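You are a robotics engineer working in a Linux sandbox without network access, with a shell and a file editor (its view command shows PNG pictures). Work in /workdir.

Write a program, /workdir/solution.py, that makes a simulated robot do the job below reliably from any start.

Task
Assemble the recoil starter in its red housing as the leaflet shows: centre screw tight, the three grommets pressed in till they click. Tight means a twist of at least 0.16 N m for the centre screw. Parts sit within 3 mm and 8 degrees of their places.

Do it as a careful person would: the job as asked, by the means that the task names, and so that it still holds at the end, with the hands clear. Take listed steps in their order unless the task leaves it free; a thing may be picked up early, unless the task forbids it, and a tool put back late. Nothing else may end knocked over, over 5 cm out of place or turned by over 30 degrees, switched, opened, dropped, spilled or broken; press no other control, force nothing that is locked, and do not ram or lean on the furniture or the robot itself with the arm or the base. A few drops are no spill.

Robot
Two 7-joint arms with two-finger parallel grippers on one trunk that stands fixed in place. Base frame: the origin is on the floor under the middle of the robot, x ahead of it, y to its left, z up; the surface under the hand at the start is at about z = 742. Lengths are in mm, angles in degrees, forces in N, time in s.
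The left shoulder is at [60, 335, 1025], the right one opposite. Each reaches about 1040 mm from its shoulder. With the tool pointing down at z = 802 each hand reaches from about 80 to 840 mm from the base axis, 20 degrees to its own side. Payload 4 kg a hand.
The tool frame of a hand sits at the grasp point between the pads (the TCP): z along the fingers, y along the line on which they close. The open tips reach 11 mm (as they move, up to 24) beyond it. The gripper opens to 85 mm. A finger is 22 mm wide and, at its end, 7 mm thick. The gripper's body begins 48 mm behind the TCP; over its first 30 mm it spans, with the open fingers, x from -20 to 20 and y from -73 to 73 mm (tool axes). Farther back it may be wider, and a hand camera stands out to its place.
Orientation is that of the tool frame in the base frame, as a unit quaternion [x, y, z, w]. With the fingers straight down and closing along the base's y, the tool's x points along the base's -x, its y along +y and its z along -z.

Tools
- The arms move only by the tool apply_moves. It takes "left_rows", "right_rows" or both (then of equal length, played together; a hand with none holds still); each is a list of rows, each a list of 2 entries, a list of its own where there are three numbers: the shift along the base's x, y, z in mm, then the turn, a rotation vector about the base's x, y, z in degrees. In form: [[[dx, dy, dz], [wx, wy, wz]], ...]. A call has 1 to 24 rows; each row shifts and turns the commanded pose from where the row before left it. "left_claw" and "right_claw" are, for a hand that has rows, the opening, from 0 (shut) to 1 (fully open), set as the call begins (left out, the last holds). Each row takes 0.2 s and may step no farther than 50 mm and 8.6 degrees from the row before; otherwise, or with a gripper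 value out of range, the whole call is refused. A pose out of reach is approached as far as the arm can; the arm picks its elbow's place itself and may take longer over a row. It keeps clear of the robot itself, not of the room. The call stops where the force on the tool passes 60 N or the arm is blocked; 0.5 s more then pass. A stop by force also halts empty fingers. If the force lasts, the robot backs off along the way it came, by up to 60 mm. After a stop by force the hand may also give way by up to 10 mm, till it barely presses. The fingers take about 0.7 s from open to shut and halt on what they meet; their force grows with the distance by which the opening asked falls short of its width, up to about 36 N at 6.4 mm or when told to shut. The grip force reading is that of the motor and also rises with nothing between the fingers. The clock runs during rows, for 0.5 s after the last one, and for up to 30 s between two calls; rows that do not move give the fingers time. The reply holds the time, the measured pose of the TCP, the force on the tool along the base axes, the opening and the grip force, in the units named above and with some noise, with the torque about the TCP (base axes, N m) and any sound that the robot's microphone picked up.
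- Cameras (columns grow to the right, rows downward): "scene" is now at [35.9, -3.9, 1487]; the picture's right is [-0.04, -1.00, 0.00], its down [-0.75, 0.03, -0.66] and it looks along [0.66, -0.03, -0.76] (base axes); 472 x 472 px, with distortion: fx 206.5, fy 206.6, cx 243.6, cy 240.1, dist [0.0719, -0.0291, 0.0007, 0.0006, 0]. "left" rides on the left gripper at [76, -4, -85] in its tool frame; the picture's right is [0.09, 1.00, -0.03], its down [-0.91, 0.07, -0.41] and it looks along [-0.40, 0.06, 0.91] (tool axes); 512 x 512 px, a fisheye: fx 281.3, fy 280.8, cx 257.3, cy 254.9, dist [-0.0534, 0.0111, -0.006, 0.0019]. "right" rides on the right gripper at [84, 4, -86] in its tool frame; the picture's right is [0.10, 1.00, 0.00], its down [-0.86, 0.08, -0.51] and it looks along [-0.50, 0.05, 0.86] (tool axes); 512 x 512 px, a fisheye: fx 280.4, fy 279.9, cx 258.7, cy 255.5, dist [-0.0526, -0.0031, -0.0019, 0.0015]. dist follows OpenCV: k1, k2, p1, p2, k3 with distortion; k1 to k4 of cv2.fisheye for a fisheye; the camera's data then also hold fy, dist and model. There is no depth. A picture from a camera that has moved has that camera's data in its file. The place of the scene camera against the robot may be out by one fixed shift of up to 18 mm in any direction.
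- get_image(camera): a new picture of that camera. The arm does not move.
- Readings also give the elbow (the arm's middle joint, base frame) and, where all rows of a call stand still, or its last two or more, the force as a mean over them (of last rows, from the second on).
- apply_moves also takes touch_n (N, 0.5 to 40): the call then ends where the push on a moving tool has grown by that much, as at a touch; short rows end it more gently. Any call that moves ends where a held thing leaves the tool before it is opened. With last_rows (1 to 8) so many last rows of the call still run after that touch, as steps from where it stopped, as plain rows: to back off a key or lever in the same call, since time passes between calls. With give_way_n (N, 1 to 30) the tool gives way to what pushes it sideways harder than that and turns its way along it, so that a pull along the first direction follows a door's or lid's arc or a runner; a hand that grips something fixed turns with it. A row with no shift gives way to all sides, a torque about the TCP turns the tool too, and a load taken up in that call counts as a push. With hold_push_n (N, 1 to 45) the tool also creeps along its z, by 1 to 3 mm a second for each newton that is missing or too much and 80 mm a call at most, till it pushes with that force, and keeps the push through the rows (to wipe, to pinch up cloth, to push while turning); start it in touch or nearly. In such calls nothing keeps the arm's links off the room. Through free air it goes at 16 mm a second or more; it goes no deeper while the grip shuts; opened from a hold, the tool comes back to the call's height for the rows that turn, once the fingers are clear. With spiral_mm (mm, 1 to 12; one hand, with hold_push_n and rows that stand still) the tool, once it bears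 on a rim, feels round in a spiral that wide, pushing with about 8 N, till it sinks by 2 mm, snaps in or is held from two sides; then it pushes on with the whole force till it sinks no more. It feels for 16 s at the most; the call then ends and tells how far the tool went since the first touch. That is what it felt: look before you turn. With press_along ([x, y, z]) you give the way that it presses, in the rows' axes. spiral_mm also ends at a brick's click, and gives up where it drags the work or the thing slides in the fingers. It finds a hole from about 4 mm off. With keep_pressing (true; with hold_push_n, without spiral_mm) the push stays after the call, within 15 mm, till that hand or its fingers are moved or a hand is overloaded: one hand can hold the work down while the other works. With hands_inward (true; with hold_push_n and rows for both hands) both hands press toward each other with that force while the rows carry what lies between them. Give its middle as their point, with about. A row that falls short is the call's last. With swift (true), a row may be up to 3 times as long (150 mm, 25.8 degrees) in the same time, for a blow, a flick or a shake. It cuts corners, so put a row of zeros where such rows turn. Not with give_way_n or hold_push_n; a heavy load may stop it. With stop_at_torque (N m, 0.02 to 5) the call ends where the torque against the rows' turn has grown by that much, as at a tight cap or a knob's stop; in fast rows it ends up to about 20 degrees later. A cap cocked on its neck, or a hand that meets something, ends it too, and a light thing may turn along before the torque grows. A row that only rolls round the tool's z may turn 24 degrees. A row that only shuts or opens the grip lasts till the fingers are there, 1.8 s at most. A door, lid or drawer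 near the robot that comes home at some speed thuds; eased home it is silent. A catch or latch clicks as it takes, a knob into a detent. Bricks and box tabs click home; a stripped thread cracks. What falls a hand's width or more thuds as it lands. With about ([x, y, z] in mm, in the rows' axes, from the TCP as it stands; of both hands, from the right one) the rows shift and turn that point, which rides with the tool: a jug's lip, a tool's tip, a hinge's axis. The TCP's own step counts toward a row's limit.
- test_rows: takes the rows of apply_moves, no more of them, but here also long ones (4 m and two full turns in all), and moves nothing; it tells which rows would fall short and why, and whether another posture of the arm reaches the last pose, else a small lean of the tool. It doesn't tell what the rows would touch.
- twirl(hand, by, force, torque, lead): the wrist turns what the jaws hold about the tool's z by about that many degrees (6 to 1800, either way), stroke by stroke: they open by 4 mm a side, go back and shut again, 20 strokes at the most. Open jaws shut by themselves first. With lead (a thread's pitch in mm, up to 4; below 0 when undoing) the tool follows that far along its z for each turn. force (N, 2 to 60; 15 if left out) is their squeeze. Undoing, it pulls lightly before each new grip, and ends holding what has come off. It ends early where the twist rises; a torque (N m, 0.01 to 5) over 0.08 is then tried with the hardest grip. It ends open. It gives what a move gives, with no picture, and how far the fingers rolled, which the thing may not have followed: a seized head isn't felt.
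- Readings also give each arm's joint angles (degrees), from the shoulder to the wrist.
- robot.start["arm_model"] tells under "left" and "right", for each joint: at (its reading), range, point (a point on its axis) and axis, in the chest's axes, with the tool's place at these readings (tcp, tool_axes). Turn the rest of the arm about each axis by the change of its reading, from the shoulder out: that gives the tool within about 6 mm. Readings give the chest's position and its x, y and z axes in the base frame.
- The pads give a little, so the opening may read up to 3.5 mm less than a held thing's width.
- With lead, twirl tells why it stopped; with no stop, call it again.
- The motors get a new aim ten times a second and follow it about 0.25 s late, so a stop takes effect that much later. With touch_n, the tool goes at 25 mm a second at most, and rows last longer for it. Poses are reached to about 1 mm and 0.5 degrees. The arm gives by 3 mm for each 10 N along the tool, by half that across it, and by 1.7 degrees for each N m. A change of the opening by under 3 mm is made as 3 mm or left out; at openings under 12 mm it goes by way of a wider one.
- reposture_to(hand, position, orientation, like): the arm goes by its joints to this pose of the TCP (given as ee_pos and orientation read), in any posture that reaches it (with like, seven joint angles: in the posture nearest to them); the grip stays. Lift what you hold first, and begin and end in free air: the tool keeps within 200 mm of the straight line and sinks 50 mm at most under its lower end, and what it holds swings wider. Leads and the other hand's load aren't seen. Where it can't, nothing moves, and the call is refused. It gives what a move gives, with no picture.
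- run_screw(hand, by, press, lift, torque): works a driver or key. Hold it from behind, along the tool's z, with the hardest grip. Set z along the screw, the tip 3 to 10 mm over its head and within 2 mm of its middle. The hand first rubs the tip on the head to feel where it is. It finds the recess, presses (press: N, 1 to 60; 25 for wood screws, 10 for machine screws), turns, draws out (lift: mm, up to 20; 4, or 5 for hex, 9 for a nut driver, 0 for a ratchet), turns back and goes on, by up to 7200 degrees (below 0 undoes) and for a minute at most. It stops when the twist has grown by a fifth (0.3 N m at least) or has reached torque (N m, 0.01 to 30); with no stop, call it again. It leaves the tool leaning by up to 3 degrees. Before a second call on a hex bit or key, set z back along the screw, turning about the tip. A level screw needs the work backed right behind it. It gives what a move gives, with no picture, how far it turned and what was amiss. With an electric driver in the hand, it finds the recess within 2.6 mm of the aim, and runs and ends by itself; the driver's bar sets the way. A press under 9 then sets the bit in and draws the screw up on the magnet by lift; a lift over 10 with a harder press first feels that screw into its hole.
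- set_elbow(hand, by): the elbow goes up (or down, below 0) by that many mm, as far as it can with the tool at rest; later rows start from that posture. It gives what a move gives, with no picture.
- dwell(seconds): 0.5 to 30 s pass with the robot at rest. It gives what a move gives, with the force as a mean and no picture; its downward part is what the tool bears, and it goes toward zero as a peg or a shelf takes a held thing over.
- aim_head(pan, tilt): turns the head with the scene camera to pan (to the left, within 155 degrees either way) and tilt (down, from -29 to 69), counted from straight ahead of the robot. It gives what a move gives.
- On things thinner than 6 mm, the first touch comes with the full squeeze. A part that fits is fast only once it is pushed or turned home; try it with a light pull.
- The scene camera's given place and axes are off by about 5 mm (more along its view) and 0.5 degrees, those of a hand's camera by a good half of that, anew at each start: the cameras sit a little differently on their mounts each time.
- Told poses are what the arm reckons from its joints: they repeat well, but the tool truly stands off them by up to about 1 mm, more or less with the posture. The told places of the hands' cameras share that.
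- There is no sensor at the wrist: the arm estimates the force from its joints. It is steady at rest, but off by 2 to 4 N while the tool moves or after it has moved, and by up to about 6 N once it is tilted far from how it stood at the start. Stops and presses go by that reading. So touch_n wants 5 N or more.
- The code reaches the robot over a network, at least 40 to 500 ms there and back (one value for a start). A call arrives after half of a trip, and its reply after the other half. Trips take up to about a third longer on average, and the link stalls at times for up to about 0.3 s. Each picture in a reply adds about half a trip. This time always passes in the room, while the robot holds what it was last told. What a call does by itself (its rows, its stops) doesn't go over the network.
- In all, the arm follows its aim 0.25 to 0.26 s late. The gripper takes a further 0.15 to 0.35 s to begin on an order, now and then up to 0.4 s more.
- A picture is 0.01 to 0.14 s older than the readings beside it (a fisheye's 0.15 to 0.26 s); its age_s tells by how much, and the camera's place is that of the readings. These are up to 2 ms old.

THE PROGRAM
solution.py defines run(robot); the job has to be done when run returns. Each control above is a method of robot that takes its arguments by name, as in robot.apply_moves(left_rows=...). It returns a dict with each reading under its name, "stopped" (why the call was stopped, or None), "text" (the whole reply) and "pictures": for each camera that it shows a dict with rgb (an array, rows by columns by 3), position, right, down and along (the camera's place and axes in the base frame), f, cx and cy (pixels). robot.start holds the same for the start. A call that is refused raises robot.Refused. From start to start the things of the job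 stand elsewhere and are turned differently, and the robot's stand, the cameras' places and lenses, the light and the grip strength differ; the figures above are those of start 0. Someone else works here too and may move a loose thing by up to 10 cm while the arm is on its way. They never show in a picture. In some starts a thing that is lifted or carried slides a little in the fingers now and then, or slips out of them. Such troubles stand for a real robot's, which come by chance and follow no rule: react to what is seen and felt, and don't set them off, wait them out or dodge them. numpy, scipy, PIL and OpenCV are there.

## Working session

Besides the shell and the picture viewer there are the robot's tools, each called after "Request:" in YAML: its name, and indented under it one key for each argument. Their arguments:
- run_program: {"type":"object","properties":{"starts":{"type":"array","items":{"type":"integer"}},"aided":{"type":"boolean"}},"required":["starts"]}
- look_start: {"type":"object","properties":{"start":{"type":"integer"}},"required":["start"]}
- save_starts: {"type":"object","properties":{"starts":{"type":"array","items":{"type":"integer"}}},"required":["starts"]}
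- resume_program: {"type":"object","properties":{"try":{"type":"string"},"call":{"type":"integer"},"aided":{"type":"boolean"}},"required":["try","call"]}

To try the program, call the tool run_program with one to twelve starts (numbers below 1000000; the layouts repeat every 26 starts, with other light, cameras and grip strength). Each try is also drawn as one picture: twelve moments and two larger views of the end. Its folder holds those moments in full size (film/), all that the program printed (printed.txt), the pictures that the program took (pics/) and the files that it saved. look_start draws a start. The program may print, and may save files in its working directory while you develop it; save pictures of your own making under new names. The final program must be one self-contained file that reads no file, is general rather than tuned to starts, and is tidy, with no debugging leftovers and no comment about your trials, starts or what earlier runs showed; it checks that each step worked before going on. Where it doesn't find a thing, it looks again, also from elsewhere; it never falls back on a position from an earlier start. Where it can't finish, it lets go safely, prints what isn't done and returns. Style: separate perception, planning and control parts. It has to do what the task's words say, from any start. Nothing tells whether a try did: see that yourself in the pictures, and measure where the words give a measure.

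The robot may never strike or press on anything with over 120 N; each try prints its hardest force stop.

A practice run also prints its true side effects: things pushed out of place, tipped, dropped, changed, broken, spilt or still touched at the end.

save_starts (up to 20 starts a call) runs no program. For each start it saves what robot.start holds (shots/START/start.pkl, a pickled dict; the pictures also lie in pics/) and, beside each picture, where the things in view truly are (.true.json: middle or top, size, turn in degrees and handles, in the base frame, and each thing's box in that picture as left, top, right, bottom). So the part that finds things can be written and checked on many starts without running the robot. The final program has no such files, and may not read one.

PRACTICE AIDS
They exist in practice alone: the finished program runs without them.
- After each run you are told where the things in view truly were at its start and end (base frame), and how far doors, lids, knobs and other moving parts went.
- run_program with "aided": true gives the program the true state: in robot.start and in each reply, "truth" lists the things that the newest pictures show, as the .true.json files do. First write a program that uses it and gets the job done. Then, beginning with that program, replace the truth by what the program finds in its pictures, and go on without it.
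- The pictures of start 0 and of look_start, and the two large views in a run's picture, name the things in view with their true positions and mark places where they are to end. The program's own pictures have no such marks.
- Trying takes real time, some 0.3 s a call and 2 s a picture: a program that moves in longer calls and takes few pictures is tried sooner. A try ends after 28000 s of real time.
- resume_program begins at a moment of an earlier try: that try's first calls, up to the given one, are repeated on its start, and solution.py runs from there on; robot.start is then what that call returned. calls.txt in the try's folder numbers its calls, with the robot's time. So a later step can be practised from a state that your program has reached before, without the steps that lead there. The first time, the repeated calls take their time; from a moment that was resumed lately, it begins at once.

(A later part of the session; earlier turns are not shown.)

```bash
cd /workdir && cat src/25_scene.py
```

```text
# =============================================================================
# Perception: finding and following the things on the bench
# =============================================================================

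BENCH_HEIGHT = 742.0
GRAIN = {HANDLE: 3.0, RIM: 2.5, TRAY: 4.0, PULLEY: 1.6, CASSETTE: 1.2, PLATE: 1.2}
FINE_GRAIN = 0.8
LEAST_SUPPORT = {HANDLE: 0.4, DRIVER: 0.4, RIM: 0.5, HOUSING: 0.45, TRAY: 0.55, CASSETTE: 0.45, PULLEY: 0.4, PLATE: 0.55,
                 GROMMET: 0.55, PAWL: 0.42, SHIM: 0.55, SPRING: 0.52, SCREW: 0.48}

# The leans in which a thing rests on a level face, and those in which it may rest against something.
STABLE = {CASSETTE: (0,), SHIM: (0,), PULLEY: (0,), PAWL: (0, 180, 90, -90), SPRING: (0, 90), PLATE: (0, 180),
          SCREW: (0, 63, 180), GROMMET: (0, 90, 180), DRIVER: (86.5,)}
PROPPED = {CASSETTE: (15, 35), SHIM: (20, 45), PULLEY: (12, 25), PAWL: (0, 180, 90, -90), SPRING: (25, 55),
           PLATE: (15, 35), SCREW: (25, 0, 45, 95, 140), GROMMET: (30, 0, 65, 120)}
PAWL_DROOP = 6.5


def resting(shape, scale, level, rotation=np.eye(3)):
    """The body over the origin, turned like this, with its lowest point at the level."""
    body = Body(shape, pose(rotation=rotation), scale)
    return body.moved(Z * (level - body.cloud[:, 2].min()))


def stands(part):
    """Tells whether the part stands on a stem."""
    return part.shape in (SCREW, GROMMET) and part.tilt < 12


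def clearance(bodies, points):
    """How far each point lies from the nearest of the bodies; negative inside one."""
    return np.min([body.shape.distance(body.local(points)) for body in bodies], 0)


def is_seen(body, strictness=1.0):
    """Tells whether the pictures bear the body out.  On its side, a small part shows fainter edges."""
    if body is None:
        return False
    allowance = {SCREW: 0.55, GROMMET: 0.8}.get(body.shape, 1) if 50 < body.tilt < 130 else 1
    return body.support >= strictness * allowance * LEAST_SUPPORT[body.shape]


def nearest_views(views, point, count):
    seeing = [view for view in views if view.sees(point[None])[0]]
    return sorted(seeing, key=lambda view: norm(view.eye - point))[:count]


def mark_bearing(views, body, radius, height, weights, others=()):
    """The bearing on a circle round the body's axis at which a tone stands out from its neighbours."""
    points = body.point(radius * bearing(np.arange(360.0)) + height * Z)
    contrast = np.zeros(360)
    for view in views:
        seen = view.sees(points, others)
        tone = np.full(360, np.nan)
        tone[seen] = windows(view.tones @ weights, view.project(points[seen]), 0).ravel()
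        tone = np.mean([np.roll(tone, k) for k in range(-3, 4)], 0)
        contrast += np.nan_to_num(tone - np.maximum(np.roll(tone, 12), np.roll(tone, -12)))
    return contrast


def orient(views, body, others=()):
    """Turns a nearly round body about its axis till its small features match the pictures."""
    if body.shape is CASSETTE:
        return body.spun(mark_bearing(views, body, 32.5, 11, Z - 150 * X, others).argmax() + 90)
    if body.shape is HOUSING:
        return body.spun(120 * mark_bearing(views, body, 58, 25, Y - X, [body])[::120].argmax())
    if body.shape is RIM:
        return body.at(orient(views, replace(body, shape=LUGS)).frame)
    if body.shape in (LUGS, PULLEY):
        options = [body.spun(angle) for angle in np.arange(0, body.shape.period, 3.75) - body.shape.period / 2]
        return max(options, key=lambda option: sum(view.match(option, 0, others).item() for view in views))
    return body


def refine(views, body, spread, reach=4.0, others=()):
    """The body's pose by the pictures, from a guess that is up to reach mm off."""
    body = triangulate(views, body, reach, spread, others)
    body = fit(views, body, spread, reaches=(4, 3, 2.5, 2), others=others)
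    return fit(views, orient(views, body, others), spread, reaches=(2.5, 2, 1.5, 1.5), others=others)


def locate(views, guesses, centre, radius, spread, known=(), others=(), count=4):
    """The likeliest pose of a thing within the radius, or None."""
    grain = GRAIN.get(guesses[0].shape, FINE_GRAIN)
    centre = np.array([centre[0], centre[1], guesses[0].middle[2]])
    rough = [body for view in views for body in search(view, guesses, centre, radius, grain, known)]
    found = distinct(rough, 3 * grain, count)
    for reach in (4 * grain, 2 * grain):
        found = [refine(nearest_views(views, body.middle, 4), body, spread, reach, others) for body in found]
    return max((body for body in found if body.shape is not PAWL or evenness(views, body, others) > 0.4),
               key=lambda body: body.support, default=None)


def evidence(views, body, others=()):
    """Like the support, but it favours the pose that explains more edges."""
    return (body.support - 0.2) * np.sqrt(sum(len(view.outline(body, others)[0]) for view in views))


def identify(views, guesses, spread, others):
    """The pose that best explains the pictures, from guesses at how a thing is turned where it lies."""
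    reach, options = 7 * GRAIN.get(guesses[0].shape, FINE_GRAIN), []
    for guess in guesses:
        body = triangulate(views, guess, reach, spread, others)
        options.append(replace(body, support=np.mean([view.match(body, 1, others).max() for view in views])))
    found = [refine(views, body, spread, 1, others) for body in distinct(options, 0.5, 7)]
    return max(found, key=lambda body: evidence(views, body, others))


def changes(views, earlier, centre, radius, known, former):
    """Three spots, level with the centre, where the views show edges that are neither old nor of known things."""
    steps = np.arange(-radius, radius, 1.0)
    points = centre + np.stack(np.meshgrid(steps, steps, [0]), -1)[:, :, 0]

    def edginess(view):
        strength = cv2.remap(abs(view.edge_directions), (view.project(points) + MARGIN).astype(np.float32), None, 1)
        seen = view.sees(points.reshape(-1, 3)).reshape(strength.shape)
        return np.where(seen, cv2.GaussianBlur(strength, (0, 0), 4), np.nan)

    def free_of(bodies):
        mask = np.ones(points.shape[:2])
        for body in bodies:
            hull = cv2.convexHull(np.round((body.cloud - points[0, 0])[:, :2]).astype(np.int32))
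            cv2.polylines(cv2.fillConvexPoly(mask, hull, 0), [hull], True, 0, 8)
        return mask

    now, before = (np.array([edginess(view) for view in group]) for group in (views, earlier))
    change = np.nan_to_num(np.fmin.reduce(now) - 1.5 * np.fmin.reduce(before) * free_of(former))
    change *= (np.isfinite(now).sum(0) > 1) * free_of(known)
    peaks = change * (change == cv2.dilate(change, np.ones((17, 17))))
    return list(points.reshape(-1, 3)[np.argsort(-peaks, axis=None)[:3]])


def in_fingers(view, body):
    """The pose of a held thing by its own hand's view.  It may have slid along the pads."""
    axes, long = view.tool[:3, :3], body.shape is DRIVER
    kept = fit([view], body, (1, 1.5, 0.5, 1, 2, 1) if long else (1, 0.5, 0.3, 0.5, 2, 3), axes)
    turns = product([0], np.linspace(-14, 14, 19 if long else 5), range(-18, 19, 3) if body.shape.period else [0])
    starts = [slide(view, kept.at(turned(kept.frame, axes @ angles, tips(view.tool))), 10) for angles in turns]
    slid = max((fit([view], kept, (3, 0.5, 0.5, 1, 10, 10), axes, start=start) for start in distinct(starts, 0.7, 4)),
               key=lambda option: option.support)
    print('  in hand', round(kept.support, 2), round(slid.support, 2), (slid.middle - kept.middle) @ axes, turn_vector(slid.frame @ inv(kept.frame)) @ axes)  #D
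    return slid if 1 - slid.support < 0.8 * (1 - kept.support) else kept


class Scene:
    """What is known of the bench: the housing, the tray, the loose things and the fitted parts."""

    def __init__(self):
        self.housing = self.tray = None
        self.loose = []
        self.seated = []
        self.doubted = []
        self.failed_picks = []
        self.record = []
        self.housing_record = []
        self.surveyed = []

    @property
    def floor(self):
        return self.housing.position[2] if self.housing else BENCH_HEIGHT

    @property
    def fitted(self):
        return self.contents(self.housing)

    @property
    def decoys(self):
        """What was faintly like a part, and could not be picked up time and again."""
        return [body for body in self.doubted
                if body.support < 0.75 and sum(norm(body.middle - other.middle) < 7 for other in self.doubted) > 2]

    def contents(self, housing):
        return [part.carried(housing.frame) for part in self.seated]

    def bodies(self, *without):
        return [body for body in (self.housing, self.tray, *self.fitted, *self.loose)
                if body is not None and body not in without]

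    def obstacles(self, *without):
        return [*self.bodies(*without), replace(self.housing, shape=ROPE_EYE)]

    def covers(self, point, margin=0):
        return WORK_AREA.distance(self.tray.local(point) * (1, 1, 0)) < margin

    def parts(self, shape):
        return [part for part in self.loose if part.shape is shape]

    def find_housing(self, views):
        scales = [self.housing.scale] if self.housing else (0.9, 0.96, 1.02, 1.08)
        guesses = [resting(RIM, scale, self.floor).spun(yaw) for scale in scales for yaw in (0, 40, 80)]
        spread = (10, 10, 2, 0, 0, 10) if self.housing else (10, 10, 10, 0, 0, 10, 5)
        rim = locate(views, guesses, np.mean([view.eye for view in views], 0), 350, spread, count=2)
        if rim is not None:
            near = nearest_views(views, rim.middle, 4)
            rims = [refine(near, replace(rim, scale=rim.scale * change), spread, others=self.contents(rim))
                    for change in ([1] if self.housing else (0.95, 0.975, 1, 1.025, 1.05))]
            rim = max(rims, key=lambda body: body.support)
            print('  find housing', rim.position, round(rim.scale, 3), round(rim.support, 2))  #D
        if is_seen(rim):
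            self.housing = orient(views, replace(rim, shape=HOUSING))
        return is_seen(rim)

    def find_tray(self, views):
        guesses = [resting(TRAY, self.housing.scale, self.floor).spun(yaw) for yaw in range(0, 360, 5)]
        tray = locate(views, guesses, self.housing.position, 330, (10, 10, 2, 0, 0, 5), [self.housing])
        self.tray = tray if is_seen(tray) else self.tray
        print('  find tray', tray and (tray.position, round(tray.support, 2)))  #D
        return is_seen(tray)

    def laid_out(self, shape):
        """The poses in which a part can have been laid out, over the origin."""
        scale, top = self.housing.scale, self.floor + 10 * self.housing.scale
        if shape in (CASSETTE, PULLEY, PLATE):
            return [resting(shape, scale, self.floor)]
        if shape is PAWL:
            return [resting(shape, scale, top).spun(yaw) for yaw in range(0, 360, 15)]
        if shape is SHIM:
            rib = self.tray.frame[:3, 0]
            return [resting(shape, scale, top + 8 * scale),
                    *(resting(shape, scale, top, turn(rib * lean)) for lean in (-26, -17, 0, 17, 26))]
        return [resting(shape, scale, top + rise * scale) for rise in ((0, 4.8) if shape is SCREW else (0,))]

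    def find_laid_out(self, views, shape, centre, radius):
        self.add(locate(views, self.laid_out(shape), centre, radius, self.spread(shape),
                        [self.housing, *self.loose, *self.decoys], self.bodies()))

    def level_under(self, point):
        """The height of the uppermost known face under a point."""
        plumb = point * (1, 1, 0) + np.arange(self.floor, point[2], 0.5)[:, None] * Z
        return plumb[clearance(self.bodies(), plumb) < 0.25, 2].max(initial=self.floor)

    def exposed(self, part):
        """The part's points, without those of a stem that stands in a hole of the tray."""
        if stands(part) and self.tray.shape.distance(self.tray.local(part.point(4 * Z))) < 0:
            return part.cloud[norm(part.local(part.cloud)[:, :2], axis=1) > 4.5]
        return part.cloud

    def fallen(self, shape, leans, spot):
        """The part at this spot, with each of these leans in each direction."""
        level = self.level_under(spot + 5 * Z)
        bodies = [resting(shape, self.housing.scale, level,
                          turn(Z * yaw) @ turn(Y * lean) @ turn(-Z * PAWL_DROOP * bearing(lean)[1]))
                  for lean in leans
                  for yaw in range(0, 360, 20 if lean % 180 > 50 or shape is PAWL else 45 if lean % 180 else 360)]
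        return [body.moved((spot - body.middle) * (1, 1, 0)) for body in bodies]

    def identify(self, views, shape, spot):
        """How the part lies at this spot: in a stable pose, unless another one fits clearly better."""
        others = self.bodies()
        stable = identify(views, self.fallen(shape, STABLE[shape], spot), (5, 5, 1, 0.2, 0.2, 10), others)
        propped = identify(views, [guess.moved(spot - guess.middle) for guess in self.fallen(shape, PROPPED[shape], spot)],
                           (5, 5, 5, 12, 12, 12), others)
        return propped if propped.support > max(stable.support + 0.1, LEAST_SUPPORT[shape]) else stable

    def novelty(self, views, part, strictness=1.0):
        """How much better the views bear the part out than those of the survey; zero if it cannot lie there."""
        others, cloud = self.bodies(), self.exposed(part)
        gap = min(cloud[:, 2].min() - self.floor, clearance(others, cloud).min())
        second = sorted(support([view], part, others) for view in views)[-2]
        taken = any(norm(body.middle - part.middle) < 7 for body in (*self.loose, *self.decoys))
        if (abs(gap) > 4 or second < 0.6 * part.support or taken or not is_seen(part, strictness)
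                or evenness(views, part, others) < 0.45 * strictness):
            return 0.0
        if any(norm(body.middle - part.middle) < body.shape.radius + 8 for body in self.surveyed):
            return part.support - 0.15
        inside = norm((part.middle - self.housing.position)[:2]) < 60
        record = nearest_views(inside and self.housing_record or self.record, part.middle, 3) or self.record
        earlier = refine(record, part, (1.5, 1.5, 1.5, 0, 0, 0), 2, others)
        return part.support - earlier.support * min(1, evenness(record, earlier, others) / 0.7)

    def strays(self, views, shape, centre, radius):
        """What may be the part, any way up on the bench, on the tray or in the housing; the likeliest first."""
        grain, others = GRAIN.get(shape, FINE_GRAIN), self.bodies()
        known = [*self.loose, *self.decoys, *(part for part in self.fitted if part.shape is shape)]
        areas = [(np.append(centre[:2], self.floor + 10), radius)]
        if norm((self.housing.position - centre)[:2]) < radius + 60:
            areas.append((self.housing.point(Z * (38 if len(self.seated) > 2 else 22)), 70))
        rough = []
        for (middle, extent), view in product(areas, views):
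            guesses = self.fallen(shape, {*STABLE[shape], PROPPED[shape][0]}, middle)
            rough += distinct(search(view, [guess.moved(middle - guess.middle) for guess in guesses],
                                     middle, extent, grain, known, self.tray.yaw), 3 * grain, 12)
        rough = [fit(views, triangulate(views, body, 7 * grain, (6, 6, 12), others), (4, 4, 4, 8, 8, 8),
                     reaches=(3, 2, 1.5), others=others) for body in rough if self.covers(body.middle)]
        former = [body for body in self.surveyed if all(norm(body.middle - other.middle) > 6 for other in known)]
        spots = changes(views, self.record, *areas[0], [self.housing, *known], former) if shape.radius < 20 else []
        spots += [body.middle for body in self.doubted[-1:] if norm(body.middle - centre) < 10]
        rough = [replace(body, support=evidence(views, body, others)) for body in rough
                 if evenness(views, body, others) > 0.3]
        most = len(spots) + 3
        for body in sorted(rough, key=lambda body: -body.support):
            if len(spots) < most and all(norm(body.middle - spot) > 10 * grain for spot in spots):
                spots.append(body.middle)
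        found = [self.identify(views, shape, spot) for spot in spots]
        print('  stray', *[(*b.middle.round().astype(int).tolist(), round(b.tilt), round(float(b.support), 2), round(float(self.novelty(views, b)), 2), round(float(evenness(views, b, others)), 2)) for b in found])  #D
        rated = [replace(part, support=self.novelty(views, part, 0.75)) for part in found]
        return [part for part in distinct(rated, 10, 3) if part.support > 0.13]

    def confirm(self, views, stray):
        """Tells whether views from round a stray part bear it out.  If so, enters it."""
        part = self.identify(views, stray.shape, stray.middle)
        print('  confirm', part.middle, round(part.tilt), round(part.support, 2), round(self.novelty(views, part), 2), round(evenness(views, part, self.bodies()), 2))  #D
        if self.novelty(views, part) > 0.18:
            return self.add(part) is not None
        self.doubted += [stray] * 2
        return False

    def find_driver(self, views, centre, radius):
        guesses = [replace(resting(DRIVER, 1.0, self.floor - 1, turn(Z * yaw) @ turn(Y * lean)), shape=HANDLE)
                   for lean in STABLE[DRIVER] for yaw in range(0, 360, 10)]
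        handle = locate(views, guesses, centre, radius, (5, 5, 3, 3, 3, 4, 4))
        driver = handle and fit(views, replace(handle, shape=DRIVER), (2, 2, 2, 1, 1, 1, 1), others=self.bodies())
        return self.add(driver) is not None

    def add(self, part, strictness=1.0):
        """Enters a loose thing, if the pictures bear it out, and gives it back."""
        if part: print('  see', part.shape.name[-6:], part.position, round(part.tilt), round(part.yaw), round(part.support, 2))  #D
        if not (is_seen(part, strictness) and self.covers(part.middle)):
            return None
        if part.shape is PULLEY and abs(wrap(part.yaw - self.housing.yaw)) > 90:
            part = part.spun(180)
        self.loose.append(self.grounded(part))
        return self.loose[-1]

    def follow_part(self, views, part):
        """Updates a loose thing and the tray by close views.  Gives None if the thing has gone."""
        if self.tray and self.tray.shape.distance(self.tray.local(part.middle)) < 40:
            tray = refine(views, self.tray, (2, 2, 2, 0.3, 0.3, 1), 3, self.loose)
            self.tray = tray if is_seen(tray) else self.tray
        self.loose.remove(part)
        spread = self.spread(part.shape)
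        if self.lies_flat(part):
            spread = (3, 3, 2, 0.01, 0.01, 6)
        elif all(abs(part.tilt - abs(lean)) > 4 for lean in STABLE[part.shape]):
            spread = (3, 3, 2, 8, 8, 6)
        return self.add(refine(views, part, spread, 6, self.bodies()), 0.85)

    def lies_flat(self, part):
        """Tells whether the part is a shim that lies flat on the bench or on the tray."""
        levels = np.array([self.floor, self.tray.point(10 * Z)[2]])
        return part.shape is SHIM and part.tilt < 4 and abs(part.middle[2] - levels).min() < 3

    def grounded(self, part):
        """The small part, with its pose corrected by the face on which it rests."""
        if stands(part):
            part = part.at(turned(part.frame, swing(part.axis, Z), part.point(13 * Z)))
        lowest = self.exposed(part)[:, 2].min()
        gap = lowest - self.level_under(np.append(part.middle[:2], lowest + 4.5))
        sunk = gap < 0 and part.shape.radius < 20 and part.shape is not SHIM
        return part.moved(-gap * Z) if abs(gap) < 4 and (sunk or self.lies_flat(part)) else part

    def follow_housing(self, views):
        """Updates the housing's pose.  Tells whether it is still about where it was."""
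        depth = 2 if len(views) > 1 else 0.1
        level = self.housing.at(pose(self.housing.position, turn(Z * self.housing.yaw)))
        moved = triangulate(views, level, 6, (5, 5, depth), self.fitted)
        spun = moved.at(orient(views, replace(moved, shape=LUGS)).frame)
        housing = max((fit(views, start, (3, 3, depth, 0.2, 0.2, 4), reaches=(5, 4, 3, 2, 1.5, 1.5),
                           others=self.contents(start)) for start in distinct([moved, spun], 1, 2)),
                      key=lambda body: body.support)
        print('  housing', housing.position - self.housing.position, round(wrap(housing.yaw - self.housing.yaw), 1), round(housing.support, 2))  #D
        if is_seen(housing):
            self.housing = housing
        return is_seen(housing)

    def follow_pulley(self, views):
        """Updates the pulley's pose.  Gives its turn in the housing."""
        index = [part.shape for part in self.seated].index(PULLEY)
        fitted = self.fitted
        pulley = fit(views, fitted.pop(index), (0.5, 0.5, 0.3, 0.1, 0.1, 4), others=[self.housing, *fitted])
        self.seated[index] = pulley.carried(inv(self.housing.frame))
        print('  pulley', self.seated[index].position, round(self.seated[index].yaw, 1), round(pulley.support, 2))  #D
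        return self.seated[index].yaw

    def seat(self, step):
        """The part of this step as it is to sit."""
        base = next(body for body in (self.housing, *self.fitted) if body.shape is step.base)
        return Body(step.shape, pose(base.point(step.place), base.frame[:3, :3]), base.scale).spun(step.yaw)

    def sits(self, views, step):
        """Tells whether the views show the part of this step in its seat."""
        seat = self.seat(step)
        part = refine(views, seat, (2, 2, 4, 2, 2, 5), 5, self.bodies())
        offset = seat.local(part.position)
        spin = wrap(part.yaw - seat.yaw, step.shape.period) if step.shape.period else 0
        print('  sits', offset, round(part.tilt, 1), round(spin, 1), round(part.support, 2))  #D
        sitting = (part.support > 0.7 * LEAST_SUPPORT[step.shape] and norm(offset[:2]) < 2.2 and offset[2] < 2.6
                   and part.tilt < 8 and abs(spin) < 8)
        if sitting:
            self.housing_record = views
        return sitting

    def enter(self, step):
        self.seated.append(self.seat(step).carried(inv(self.housing.frame)))

    @staticmethod
    def spread(shape):
        tilt = {SHIM: 8, DRIVER: 8, SCREW: 1.5, GROMMET: 1.5}.get(shape, 0.3)
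        return 3, 3, 2, tilt, tilt, 6
```

```bash
cd /workdir && cat src/30_planning.py
```

```text
# =============================================================================
# Planning: what an arm reaches, and how the fingers keep clear of things
# =============================================================================

DOWN = np.diag([-1.0, 1.0, -1.0])
LINE_OF_SIGHT = np.array([-0.6, 0.0, 0.8])
MOST_LEAN = 63.0
MOST_COST = 150.0
DRAG_COST = 25.0
DRIVER_SLANT = 38.0
DRIVER_OPENING = 44.0
HEAD_PLAY = 3.4
RIB_TOP = np.array([-29.5, 5.3, 18.0])
BRINKS = [*(((x, -105, 10), -Y) for x in (0, -20, 20, -40, 40)), *(((-55, y, 10), -X) for y in (-30, 40, 65, 90))]


def attitude(yaw, pitch=0.0):
    """A tool's rotation: fingers down, pitched away from the camera's side, and yawed."""
    return turn(Z * yaw) @ turn(-Y * pitch) @ DOWN


def tips(tool):
    return transform(tool, 24 * Z)


def raised(tool, height):
    """The pose, lifted if need be till the fingertips are at this height."""
    return shifted(tool, Z * max(0, height - tips(tool)[2]))


def points_down(tool):
    return -tool[2, 2] > np.cos(np.radians(MOST_LEAN))


def separation(a, b):
    """Distance between two poses, with a degree counted as a millimetre."""
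    return np.hypot(norm((a - b)[:3, 3]), norm(turn_vector(a @ inv(b))))


class Reach:
    """How far one arm stretches and how far its wrist rolls."""

    def __init__(self, start, side):
        model = start["arm_model"][side]
        joints = np.array(model["point"])
        self.shoulder = joints[1] + start["chest position"]
        self.span = norm(joints[3] - joints[1]) + norm(joints[5] - joints[3]) - 14
        self.hand_length = norm(model["tcp"] - joints[5])
        self.sense = 1 if side == "left" else -1

    def spare(self, tool):
        """How much farther the wrist could go from the shoulder."""
        return self.span - norm(transform(tool, -Z * self.hand_length) - self.shoulder)

    def split(self, tool):
        """The tool's lean, and its yaw counted without passing the wrist's stop."""
        lean = swing(-Z, tool[:3, 2])
        yaw = azimuth(turn(-lean) @ -tool[:3, 0])
        middle = azimuth(tool[:3, 3] - self.shoulder) + self.sense * 145
        return lean, middle + wrap(yaw - middle)

    def roll(self, tool):
        """How far the wrist is rolled from where the camera faces the shoulder."""
        return self.sense * (self.split(tool)[1] - azimuth(tool[:3, 3] - self.shoulder))

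    def leaned(self, tool, pivot=None):
        """The pose itself, or leaned toward the shoulder by as little as brings it within reach."""
        pivot = tips(tool) if pivot is None else pivot
        axis = unit(np.cross(pivot - self.shoulder, Z))
        for _ in range(200):
            if self.spare(tool) >= 0:
                break
            tool = turned(tool, 0.25 * axis, pivot)
        return tool

    def effort(self, tool):
        """How awkward a pose is for the arm."""
        roll = self.roll(tool)
        if not -10 < roll < 305:
            return np.inf
        camera_ahead, spare = max(0, tool[0, 0]), self.spare(tool)
        return ((max(0, -spare, spare - 400) / 9) ** 2 + (angle_between(-Z, tool[:3, 2]) / 14) ** 2
                + ((roll - 40) / 170) ** 2 + camera_ahead * max(0, tool[0, 3] - 620) / 30)

    def path(self, a, b, step):
        (lean_a, yaw_a), (lean_b, yaw_b) = self.split(a), self.split(b)
        shift = (b - a)[:3, 3]
        count = int(max(norm(shift) / step, (abs(yaw_b - yaw_a) + norm(lean_b - lean_a)) / 8.4)) + 1
        return [pose(a[:3, 3] + t * shift, turn(lean_a + t * (lean_b - lean_a)) @ attitude(yaw_a + t * (yaw_b - yaw_a)))
                for t in np.arange(1, count + 1) / count]


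@dataclass(frozen=True, eq=False)
class Pinch:
    """A way to hold a part.

    The pads touch on either side of the centre, and their tips reach depth mm beyond it.  They may
    let go from slack mm above the part's seat.  With a push, the tips press down while they shut.
    A roll of 90 degrees is for a part that lies on its side, one of 180 for one that lies upside down.
    """
    centre: np.ndarray
    width: float
    depth: float
    yaw: float = 0.0
    cost: float = 0.0
    slack: float = 0.0
    roll: float = 0.0
    offsets: tuple = (0, 4, -4, 7, -7)
    pitches: tuple = tuple(sorted(np.arange(-150, 151, 7.5), key=abs))
    plays: tuple = (9, 5)
    push: float = 0.0

    def grips(self, part):
        """Yields the tool's pose in the part's frame, the play of the open jaws, and a cost."""
        for pitch, offset, play in product(self.pitches, self.offsets, self.plays):
            rotation = turn(Y * self.roll) @ attitude(self.yaw, pitch)
            if abs(angle_between(-Z, rotation[:, 2]) - part.tilt) < MOST_LEAN:
                grip = (pose(self.centre * part.scale, rotation)
                        @ pose((offset, 0, self.depth * part.scale - tip_reach(self.width * part.scale))))
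                yield grip, play, self.cost + ((offset - self.offsets[0]) / 6) ** 2 + (self.plays[0] - play) / 2


WIDE_OFFSETS = (0, 4, -4, 7, -7, 9, -9)
PINCHES = {
    CASSETTE: [Pinch(8 * Z, 58, 2.7, yaw, abs(yaw - 90) / 40) for yaw in (90, 70, 110, 45, 135, 270)],
    SHIM: [*(Pinch(0.8 * Z, 30, depth, cost=cost, slack=12, offsets=WIDE_OFFSETS)
             for depth, cost in ((3.8, 0), (2.8, 2), (1.8, 12))),
           *(Pinch(11.8 * Y + 0.8 * Z, 6.45, -1, cost=5, offsets=(-12 * side,), pitches=(45 * side,), plays=(7,),
                   push=17) for side in (1, -1))],
    PULLEY: [Pinch(15 * Z, 56, 3, yaw) for yaw in (0, 30, 60, 85, 140, 180, 240)],
    PAWL: [Pinch(10 * Y + 3.75 * Z, 7, 2.2, 90, slack=3.5, offsets=(-7, -8.5)),
           Pinch(10 * Y + 3.75 * Z, 7, 2.2, 270, cost=10, slack=3.5, offsets=(7, 8.5)),
           *(Pinch(3.75 * Z, 10.6, 2, yaw, roll=180, offsets=(offset,)) for yaw, offset in ((90, -5), (270, 5))),
           *(Pinch(4 * Y + 3.75 * Z, 7.5, 2, yaw, roll=roll) for yaw, roll in product((90, 270), (90, -90)))],
    SPRING: [Pinch(4 * Z, 21.4, 2, slack=1), Pinch(4 * Z, 8, 0, 90, roll=90)],
    PLATE: [Pinch(4.5 * Z, 54, 2.5)],
    SCREW: [*(Pinch(11.6 * Z, 17, depth, cost=cost, slack=1.5) for depth, cost in ((5.5, 0), (3.5, 6))),
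            Pinch(12.9 * Z, 10, 0, cost=12, slack=1, offsets=(0,), pitches=(0,), plays=(HEAD_PLAY,), push=9),
            Pinch(4.5 * Z, 5.8, 3, cost=4, roll=180)],
    GROMMET: [Pinch(12 * Z, 13, 2.5, slack=2), Pinch(12 * Z, 13, 1, cost=3, slack=2),
              Pinch(8 * Z, 16, 3, 90, roll=90)],
}


@dataclass(frozen=True, eq=False)
class Grasp:
    """A planned hold: the tool's poses for picking and for placing, and the jaws' widths.

    A detour only brings the part into a better pose; its shove is a level move that drags or topples it.
    """
    cost: float
    pick: np.ndarray = None
    place: np.ndarray = None
    width: float = 0.0
    opening: float = 0.0
    slack: float = 0.0
    push: float = 0.0
    detour: bool = False
    shove: np.ndarray = None


def hand_points(width, opening):
    """Points of the hand, in the tool frame, that are the first to meet something."""
    centres, halves = np.concatenate([hand_boxes(width), hand_boxes(opening), WRIST_BOXES], 1)
    corners = (centres + halves * CORNERS[:, None]).reshape(-1, 3)
    corners = np.concatenate([corners, corners[corners[:, 2] > 5] - 6 * Z])
    return np.concatenate([corners, corners * (1, -1, 1)])


class Surroundings:
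    """The things round a part that the hand has to keep clear of as it comes down, and the poses that have failed."""

    def __init__(self, part, others, floor, failed=()):
        self.part, self.floor, self.failed = part, floor, failed
        self.others = [other for other in others if clearance([other], part.middle) < 120]
        cloud = np.concatenate([np.zeros((0, 3)), *(other.cloud for other in self.others)])
        near = cloud[norm(cloud - part.middle, axis=1) < 55]
        above = near[near[:, 2] > part.middle[2] + 2][::2]
        self.cloud = np.concatenate([cloud[::5], near, above - 6 * Z, above - 12 * Z])
        self.frames = [part.spun(spin).frame for spin in ((0,) if part.shape.period else range(0, 360, 10))]

    def gaps(self, tool, grip, width, opening):
        """Yields the gaps that are left round the hand while its jaws move between the two widths."""
        corners = transform(tool, hand_points(width, opening))
        yield corners[:, 2].min() - self.floor
        own = transform(inv(grip), self.part.shape.edges[:, 0] * self.part.scale)
        points = np.concatenate([transform(inv(tool), self.cloud), own[abs(own[:, 1]) > width / 2 + 0.3]])
        points[:, 1] = abs(points[:, 1])
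        centres, halves = np.concatenate([hand_boxes(width), hand_boxes(opening), WRIST_BOXES], 1)
        beyond = abs(points[:, None] - centres) - halves
        yield (norm(np.maximum(beyond, 0), axis=2) + np.minimum(beyond.max(2), 0)).min(initial=np.inf)
        yield from (other.shape.distance(other.local(corners)).min() for other in self.others)

    def risk(self, tool, grip, width, opening, limit):
        """What the narrowest gap round the hand costs, worked out only as far as the limit."""
        cost = 0
        for gap in self.gaps(tool, grip, width, opening):
            cost = max(cost, 12 * np.exp(-gap / 0.7) - 150 * min(gap, 0))
            if cost >= limit:
                break
        return cost + 12 * sum(norm((tool - other) * (60, 60, 60, 1)) < 25 for other in self.failed)

    def tools(self, pinch, grip):
        """The tool poses that have the part in this grip, each with a cost of its own."""
        return [(frame @ grip, 0) for frame in self.frames]

    def best_tool(self, reach, pinch, grip, play, limit):
        """The cheapest tool pose that has the part in this grip, with its cost."""
        width, best = pinch.width * self.part.scale, None
        options = [(reach.effort(tool) + cost, tool) for tool, cost in self.tools(pinch, grip) if points_down(tool)]
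        for effort, tool in sorted(options, key=lambda option: option[0]):
            if effort >= limit:
                break
            cost = effort + self.risk(tool, grip, width, width + play, limit - effort)
            if cost < limit:
                limit, best = cost, tool
        return (np.inf if best is None else limit), best


class Seat(Surroundings):
    """The surroundings of a part where it is to be fitted.  A hand that leans far sees them badly."""

    def tools(self, pinch, grip):
        cost = 2.5 * max(0, angle_between(-Z, grip[:3, 2]) - 25)
        return [(shifted(frame @ grip, pinch.slack * Z), cost) for frame in self.frames]


class FreeSpot(Surroundings):
    """Room on the bench where a part can be set down: upright, on its side with its head to the robot, or anyhow."""

    def __init__(self, part, others, scene):
        def merit(spot):
            return (min(clearance(others, spot + 5 * Z), part.shape.radius + 50)
                    - 0.1 * norm(spot - part.middle) - 0.3 * max(0, spot[0] - 540))

        spots = [scene.housing.position + radius * bearing(angle)
                 for radius, angle in product((110, 140, 170), range(75, 286, 15))]
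        spot = max((spot for spot in spots if scene.tray.local(spot)[1] > -130), key=merit)
        super().__init__(part.moved(spot - part.middle), others, scene.floor)

    def tools(self, pinch, grip):
        part, width = self.part, pinch.width * self.part.scale
        held, hand = part.at(inv(grip)), hand_points(width, width + pinch.plays[0])
        stands = part.shape is GROMMET and part.tilt <= 120
        leans = (82, 105) if part.tilt > 120 else {SCREW: (63,), GROMMET: (0,)}.get(part.shape, (0, 25))
        turns = [(turn(side * lean * bearing(pinch.yaw + 90)) @ grip[:3, :3], (lean - leans[0]) / 2)
                 for lean in leans for side in {np.sign(lean), -np.sign(lean)}]
        for rotation, cost in (*turns, (DOWN, 70)):
            if points_down(rotation):
                under_part, under_hand = -(held.cloud @ rotation[2]).min(), -(hand @ rotation[2]).min()
                height = max(under_part + 0.5, under_hand + 2.5)
                fall = (height - under_part) * (4 if stands else 0.6)
                for yaw in range(0, 360, 30):
                    axes = turn(Z * yaw) @ rotation
                    origin = (part.middle - axes @ held.middle) * (1, 1, 0) + (self.floor + height) * Z
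                    heading = (axes @ held.axis)[:2] * (part.shape in (SCREW, GROMMET))
                    yield pose(origin, axes), cost + fall + 15 * (heading[0] + norm(heading))


class Brink(Surroundings):
    """A free edge of the tray, with a fallen pawl so laid on it that toppling over turns it toward upright."""

    def __init__(self, part, others, scene):
        def merit(brink):
            way = brink[0] + np.outer((-14, 0, 25), brink[1]) + 6 * Z
            room = clearance([other for other in others if other is not scene.tray], way).min()
            return min(room, 25) - 0.05 * brink[0][0]

        def laid(across):
            rotation = turn(Z * (azimuth(-self.outward) - azimuth(across))) @ part.frame[:3, :3]
            body = resting(part.shape, part.scale, spot[2] + 0.3, rotation)
            return body.moved((spot - body.point((0, 6, 3.75))) * (1, 1, 0))

        spot, self.outward = max(((scene.tray.point(point), scene.tray.frame[:3, :3] @ outward)
                                  for point, outward in BRINKS), key=merit)
        flank = part.frame[:3, 0]
        options = [laid(across) for across in ([part.axis] if part.tilt < 135 else [flank, -flank])]
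        super().__init__(options[0], others, scene.floor)
        self.frames = [option.frame for option in options]


def plan_grasp(reach, source, target):
    """The cheapest grasp that takes the part from one of the surroundings to the other."""
    part, best = source.part, Grasp(MOST_COST)
    for pinch in PINCHES[part.shape]:
        width = pinch.width * part.scale
        for grip, play, cost in pinch.grips(part):
            tools = []
            for surroundings in (source, target):
                if cost < best.cost:
                    extra, tool = surroundings.best_tool(reach, pinch, grip, play, best.cost - cost)
                    cost += extra
                    tools.append(tool)
            if cost < best.cost:
                best = Grasp(cost, *tools, width, width + play, pinch.slack, pinch.push)
    return Grasp(np.inf) if best.pick is None else best


def plan_drag(reach, source, scene):
    """The move of shut fingertips on a hemmed-in part's top that slides it to where there is more room."""
    part, cloud, best = source.part, source.part.cloud, Grasp(np.inf)
    centre = cloud.mean(0)
    halo = centre + np.concatenate([radius * bearing(np.arange(0, 360, 15)) for radius in (8, 14, 20, 26)])
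    feet = cloud * (1, 1, 0) + (cloud[:, 2].min() - 3) * Z

    def buried(points):
        return np.mean(clearance(source.others, points) < 0) if source.others else 0

    def crowding(shove):
        way = np.concatenate([cloud + share * shove + 2 * Z for share in (0.3, 0.6, 1)])
        overhang = max(0, buried(feet) - buried(feet + 1.2 * shove))
        return buried(halo + shove) + 10 * (buried(way) + overhang) + norm(shove) / 1500

    shove = min((length * bearing(scene.tray.yaw + angle)
                 for length, angle in product((12, 20, 30), range(0, 360, 15))), key=crowding)
    if crowding(shove) < buried(halo) - 0.01:
        top = np.append(centre[:2], cloud[:, 2].max() + 1.5)
        for yaw, offset in product(range(0, 360, 15), (0, 2.5, 5)):
            tool = reach.leaned(pose(top + offset * unit(shove) + 24 * Z, attitude(scene.tray.yaw + yaw)))
            cost = DRAG_COST + offset + reach.effort(tool) + max(
                source.risk(shifted(tool, share * shove), inv(part.frame) @ tool, 0, 0, best.cost) for share in (0, 1))
            if cost < min(best.cost, MOST_COST):
                best = Grasp(cost, tool, shifted(tool, shove), shove=shove)
    return best


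def plan_detour(reach, source, scene):
    """The cheapest way to bring a part into a pose in which it is easier to take."""
    part, others = source.part, scene.obstacles(source.part)
    if part.shape is SHIM:
        grasp = plan_grasp(reach, source, Surroundings(part.at(pose(scene.tray.point(RIB_TOP))), others, scene.floor))
    elif part.shape is PAWL and part.tilt > 45:
        brink = Brink(part, others, scene)
        grasp = replace(plan_grasp(reach, source, brink), shove=17 * brink.outward)
    else:
        grasp = plan_grasp(reach, source, FreeSpot(part, others, scene))
    if grasp.cost > DRAG_COST and part.shape.radius < 20:
        grasp = min(grasp, plan_drag(reach, source, scene), key=lambda option: option.cost)
    return grasp


def plan_fitting(reach, scene, part, step, detour_cost):
    """The grasp that takes the part to its seat or, where that is too awkward, a detour."""
    others = scene.obstacles(part)
    source = Surroundings(part, others, scene.floor, scene.failed_picks)
    direct = plan_grasp(reach, source, Seat(scene.seat(step), others, scene.floor))
    if direct.cost < detour_cost:
        return direct
    detour = plan_detour(reach, source, scene)
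    return min(direct, replace(detour, cost=detour.cost + detour_cost, detour=True), key=lambda grasp: grasp.cost)


def second_viewpoint(reach, near):
    """A reachable pose from which the camera sees the spot under the near pose from another side."""
    ahead = unit(-near[:3, 0] * (1, 1, 0))
    side = np.cross(Z, ahead)
    options = [shifted(near, a * ahead + b * side) for a, b in ((70, 0), (50, 40), (50, -40), (0, 60), (0, -60))]
    sight = near[:3, :3] @ LINE_OF_SIGHT
    return max(options, key=lambda tool: (min(0, reach.spare(tool)), min(45, norm(np.cross((tool - near)[:3, 3], sight)))))


def placing_pose(reach, load, seat, planned, lead):
    """The tool pose, near the planned one, that has the held part in line with its seat."""
    spins = np.arange(0, 360, load.shape.period or 1)
    tool = min((seat.spun(spin).frame @ inv(load.frame) for spin in spins), key=lambda t: separation(t, planned))
    return shifted(reach.leaned(shifted(tool, lead * Z), seat.position + lead * Z), -lead * Z)


def driver_grip(reach, driver, slant, most_roll):
    """The tool pose that takes a lying screwdriver by its handle, at a slant to its axis, or None.

    The hand is rolled toward the shoulder, away from what stands behind, by as little as brings it within reach.
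    """
    along = unit(driver.axis * (1, 1, 0))
    handle = driver.point(160 * Z)
    upright = pose(handle, turn(swing(along, driver.axis)) @ attitude(azimuth(along), slant - 90))
    sense = np.sign(np.cross(along, Z) @ (reach.shoulder - handle))
    corners = CORNERS * (8, DRIVER_OPENING / 2 + 6, 0) + Z * tip_reach(DRIVER_OPENING)
    for roll in range(8, most_roll + 1, 2):
        tool = turned(upright, driver.axis * sense * roll, handle)
        depth = transform(tool, corners)[:, 2].min() - (handle[2] - 13 * driver.scale)
        tool = tool @ pose(Z * depth / -tool[2, 2])
        if reach.spare(tool) > 0 and reach.effort(tool) < np.inf:
            return tool
    return None


def handy_place(reach, driver, others):
    """The nearest pose on the bench, no farther back, in which the screwdriver can be taken for work."""
    def rear(body):
        return body.cloud[:, 0].max()

    moves = product(range(0, 121, 8), (0, -40, 40), range(-180, 180, 5))
    for pull, aside, spin in sorted(moves, key=lambda m: max(np.hypot(m[0], m[1]) / 50, abs(m[2]) / 30)):
        moved = driver.at(turned(driver.frame, spin * Z, driver.middle)).moved((-pull, aside, 0))
        gaps = clearance(others, moved.point(np.outer(np.arange(0, 201, 10), Z)))
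        if (rear(moved) <= max(rear(driver), 740) and gaps.min() > 4 and gaps[13:].min() > 36
                and driver_grip(reach, moved, DRIVER_SLANT, 12) is not None):
            return moved
    return None


def driving_pose(load, point, yaw):
    """The tool pose that stands the held screwdriver upright with its tip at the point."""
    rotation = attitude(yaw, DRIVER_SLANT)
    rotation = turn(swing(rotation @ load.axis, Z)) @ rotation
    return pose(point - rotation @ load.position, rotation)


def driving_sweep(reach, load, point):
    """The first and the last yaw of a clockwise stroke with the screwdriver."""
    last = azimuth(point - reach.shoulder) - 22
    return max(yaw for yaw in last + np.arange(0, 131, 5) if reach.spare(driving_pose(load, point, yaw)) > 3), last


def pressing_poses(presser, holder, housing, grommet):
    """Tool poses, well apart, for shut fingers on a grommet and for the other hand's on the housing's rim."""
    def options(reach, points, leans):
        for point, lean, roll in product(points, leans, (0, 45, 90)):
            yaw = azimuth(point - reach.shoulder) + reach.sense * roll
            tool = reach.leaned(pose(point, turn(-X * reach.sense * lean) @ attitude(yaw)) @ pose(-24 * Z))
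            yield tool, transform(tool, HAND_BALLS[:, :3]), reach.effort(tool)

    def cost(pair):
        (_, a, effort_a), (_, b, effort_b) = pair
        gap = (norm(a[:, None] - b, axis=2) - HAND_BALLS[:, 3:] - HAND_BALLS[:, 3]).min()
        return 3 * effort_a + effort_b + 40 * np.exp(-gap / 15)

    ear = azimuth(housing.local(grommet.position))
    rim = housing.point(53.5 * bearing(ear + np.array([92, 150, 180, 210, 268])) + 28 * Z)
    best = min(product(options(presser, [grommet.point(16 * Z)], (0, 5)), options(holder, rim, (0, 10, 20))), key=cost)
    return best[0][0], best[1][0]


@dataclass(frozen=True, eq=False)
class Step:
    """A step of the leaflet: the part goes to a place on its base, and begins to engage lead mm above it."""
    shape: Shape
    base: Shape
    place: np.ndarray
    lead: float
    yaw: float = 0.0


# The screw is first stood in the post; it is home when the top of its flange is at this height.
FLANGE_HOME = 46.5
STACK = [Step(CASSETTE, HOUSING, 4 * Z, 40),
         Step(SHIM, HOUSING, 15 * Z, 29),
         Step(PULLEY, HOUSING, 16.6 * Z, 27.4),
         Step(PAWL, PULLEY, 19 * Z + PIN * X, 7),
         Step(PAWL, PULLEY, 19 * Z - PIN * X, 7, yaw=180),
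         Step(SPRING, HOUSING, 35.6 * Z, 8.4),
         Step(PLATE, HOUSING, 44 * Z, 2),
         Step(SCREW, HOUSING, 41.2 * Z, 4.8)]
MOUNTS = [Step(GROMMET, HOUSING, ear + 21.2 * Z, 6.8) for ear in EARS]
```

```bash
cd /workdir && awk '/== fit the centre screw/{f=1} f' runs/036_start37/dbg.txt | cut -c1-170 | head -70
```

```text
== fit the centre screw 241
  see  screw [ 684.8 -156.5  752.4] 0 0 0.01
Trying to fit the centre screw: the centre screw is no longer where it was.
== fit the centre screw 248
  stray (828, -241, 737, 106, 0.5, 0.0, 0.16) (690, -168, 762, 63, 0.07, 0.0, 0.13) (626, -103, 764, 180, 0.03, 0.0, 0.08) (683, -160, 755, 63, 0.04, 0.0, 0.28) (713, -14
  confirm [ 713.1 -145.3  759.6] 180 0.68 0.66 0.92
  see  screw [ 713.1 -145.3  767.7] 180 -180 0.68
  see  screw [ 713.7 -144.9  767.8] 178 180 0.73
  grasp right 61.3 [  0.  -0. -31.] [  0.  -0. -31.] [ 0.5 -0.3 -1.6] 0 True
  stray (696, -168, 765, 180, 0.07, 0.0, 0.43) (813, -231, 735, 52, 0.55, 0.0, 0.01) (630, -113, 763, 63, 0.07, 0.0, 0.07) (712, -146, 759, 180, 0.69, 0.68, 0.95) (712, -
  confirm [ 712.  -146.1  760.3] 180 0.7 0.69 0.95
  see  screw [ 712.  -146.1  768.4] 180 -180 0.7
  see  screw [ 713.1 -146.   767. ] 178 180 0.73
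  grasp right 66.3 [  0.  -0. -31.] [  0.  -0. -31.] [ 0.5 -0.2 -1.6] 0 True
  stray (811, -233, 751, 128, 0.56, 0.0, 0.0) (695, -165, 762, 63, 0.05, 0.0, 0.51) (630, -105, 763, 63, 0.07, 0.0, 0.04) (706, -136, 760, 180, 0.69, 0.67, 0.96) (706, -1
  confirm [ 706.2 -136.5  760.2] 180 0.67 0.65 0.88
  see  screw [ 706.2 -136.5  768.3] 180 -180 0.67
  see  screw [ 707.3 -137.5  768.2] 179 -180 0.5
  grasp right 82.3 [-15. -41. -20.] [ 15.  26. -30.] [-6.6 -2.4  1.7] 9 True
  down False [-0.   0.1 -0. ]
  width -1.1
  in hand 0.27 0.27 [-0.   0.1  0. ] [ 0.  -0.7 -1.5]
  load [1.1 0.4 0. ] [ 0.  -0.5 -1.4] 0.27 4.8
  stray (515, 135, 751, 180, 0.83, 0.68, 0.96) (654, 24, 749, 63, 0.43, 0.0, 0.07) (608, 59, 744, 63, 0.34, 0.0, 0.04) (515, 135, 751, 180, 0.84, 0.69, 0.97) (636, 22, 76
  confirm [514.7 134.8 750.3] 180 0.76 0.61 0.94
  see  screw [514.7 134.8 758.4] 180 180 0.76
  see  screw [516.1 134.9 758. ] 178 180 0.52
  grasp left 85.0 [ 15. -41.  20.] [-0. 30.  0.] [-6.6  2.4  1.7] 9 True
  down False [ 0.7  0.3 -0.3]
  width -1.1
  in hand 0.55 0.54 [-0.1 -0.2  0.1] [-0.  -1.6  3.1]
  load [ 0.9 -0.2 -0. ] [-0.1 -1.3  2.4] 0.55 4.8
  stray (501, 144, 749, 180, 0.78, 0.77, 0.94) (645, 41, 753, 93, 0.49, 0.0, 0.03) (613, 65, 745, 63, 0.19, 0.0, 0.02) (501, 144, 749, 180, 0.78, 0.77, 0.94) (631, 3, 796
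  confirm [500.6 143.6 750.5] 180 0.78 0.77 0.93
  see  screw [500.6 143.6 758.6] 180 180 0.78
  see  screw [497.6 144.5 758.6] 179 180 0.33
Trying to fit the centre screw: the centre screw is no longer where it was.
== fit the centre screw 387
  stray (500, 144, 751, 180, 0.79, 0.78, 0.94) (555, 24, 745, 123, 0.62, 0.0, 0.02) (632, 50, 750, 63, 0.34, 0.0, 0.04) (500, 144, 751, 180, 0.78, 0.77, 0.94) (500, 144, 
  confirm [500.6 143.8 750.5] 180 0.75 0.74 0.88
  see  screw [500.6 143.8 758.6] 180 -180 0.75
  see  screw [501.6 144.3 758. ] 178 -180 0.55
  grasp left 69.9 [ 21. -37.  30.] [-0. 30.  0.] [-6.1  3.5  1.7] 9 True
  down False [-0.  0. -0.]
  width -1.1
  in hand 0.49 0.48 [-0.  0.  0.] [ 0.  -0.8 -0.1]
  load [ 0.7  0.1 -0.1] [-0.  -1.6  0.2] 0.49 4.8
  stray (630, 43, 761, 93, 0.63, 0.0, 0.03) (499, 148, 750, 180, 0.69, 0.65, 0.91) (540, 28, 750, 63, 0.25, 0.0, 0.01) (499, 148, 750, 180, 0.69, 0.65, 0.91) (611, 23, 78
  confirm [499.  148.5 750.8] 180 0.77 0.74 0.94
  see  screw [499.  148.5 758.9] 180 180 0.77
  see  screw [500.4 149.  757.9] 179 180 0.51
  grasp left 75.5 [ 28. -34.  40.] [-0. 30.  0.] [-5.4  4.5  1.7] 9 True
  down False [0.6 0.4 1. ]
  width -1.1
  in hand 0.48 0.47 [-0.  -0.1  0.1] [-0. -1.  1.]
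  load [ 0.6 -0.1 -0.1] [-0.  -1.4  0.3] 0.48 4.8
  stray (634, 51, 763, 96, 0.53, 0.0, 0.01) (500, 148, 751, 180, 0.68, 0.64, 0.86) (554, 17, 743, 127, 0.5, 0.0, 0.03) (500, 148, 750, 180, 0.68, 0.65, 0.87) (500, 148, 7
  confirm [499.6 148.2 750.7] 180 0.79 0.76 0.92
  see  screw [499.6 148.2 758.8] 180 180 0.79
  see  screw [500.  148.5 758.6] 179 180 0.48
  grasp left 80.3 [ 22. -38.  30.] [-0. 30.  0.] [-6.1  3.5  1.7] 9 True
  down False [-0.2  0.2 -0.2]
  width -1.1
  in hand 0.48 0.46 [-0.1 -0.   0.1] [-0.  -0.6  0.2]
  load [ 0.3  0.2 -0. ] [ 0.  -0.8 -0.4] 0.48 4.8
  stray (636, 48, 762, 88, 0.54, 0.0, 0.04) (502, 146, 751, 180, 0.68, 0.53, 0.92) (540, 29, 750, 63, 0.29, 0.0, 0.01) (502, 146, 751, 180, 0.68, 0.53, 0.92) (502, 146, 7
  confirm [501.7 146.  750.9] 180 0.76 0.61 0.95
  see  screw [501.7 146.  759. ] 180 -180 0.76
  see  screw [502.7 146.5 758.1] 179 -180 0.48
  grasp left 85.2 [ 15. -41.  20.] [-0. 30.  0.] [-6.6  2.4  1.7] 9 True
```

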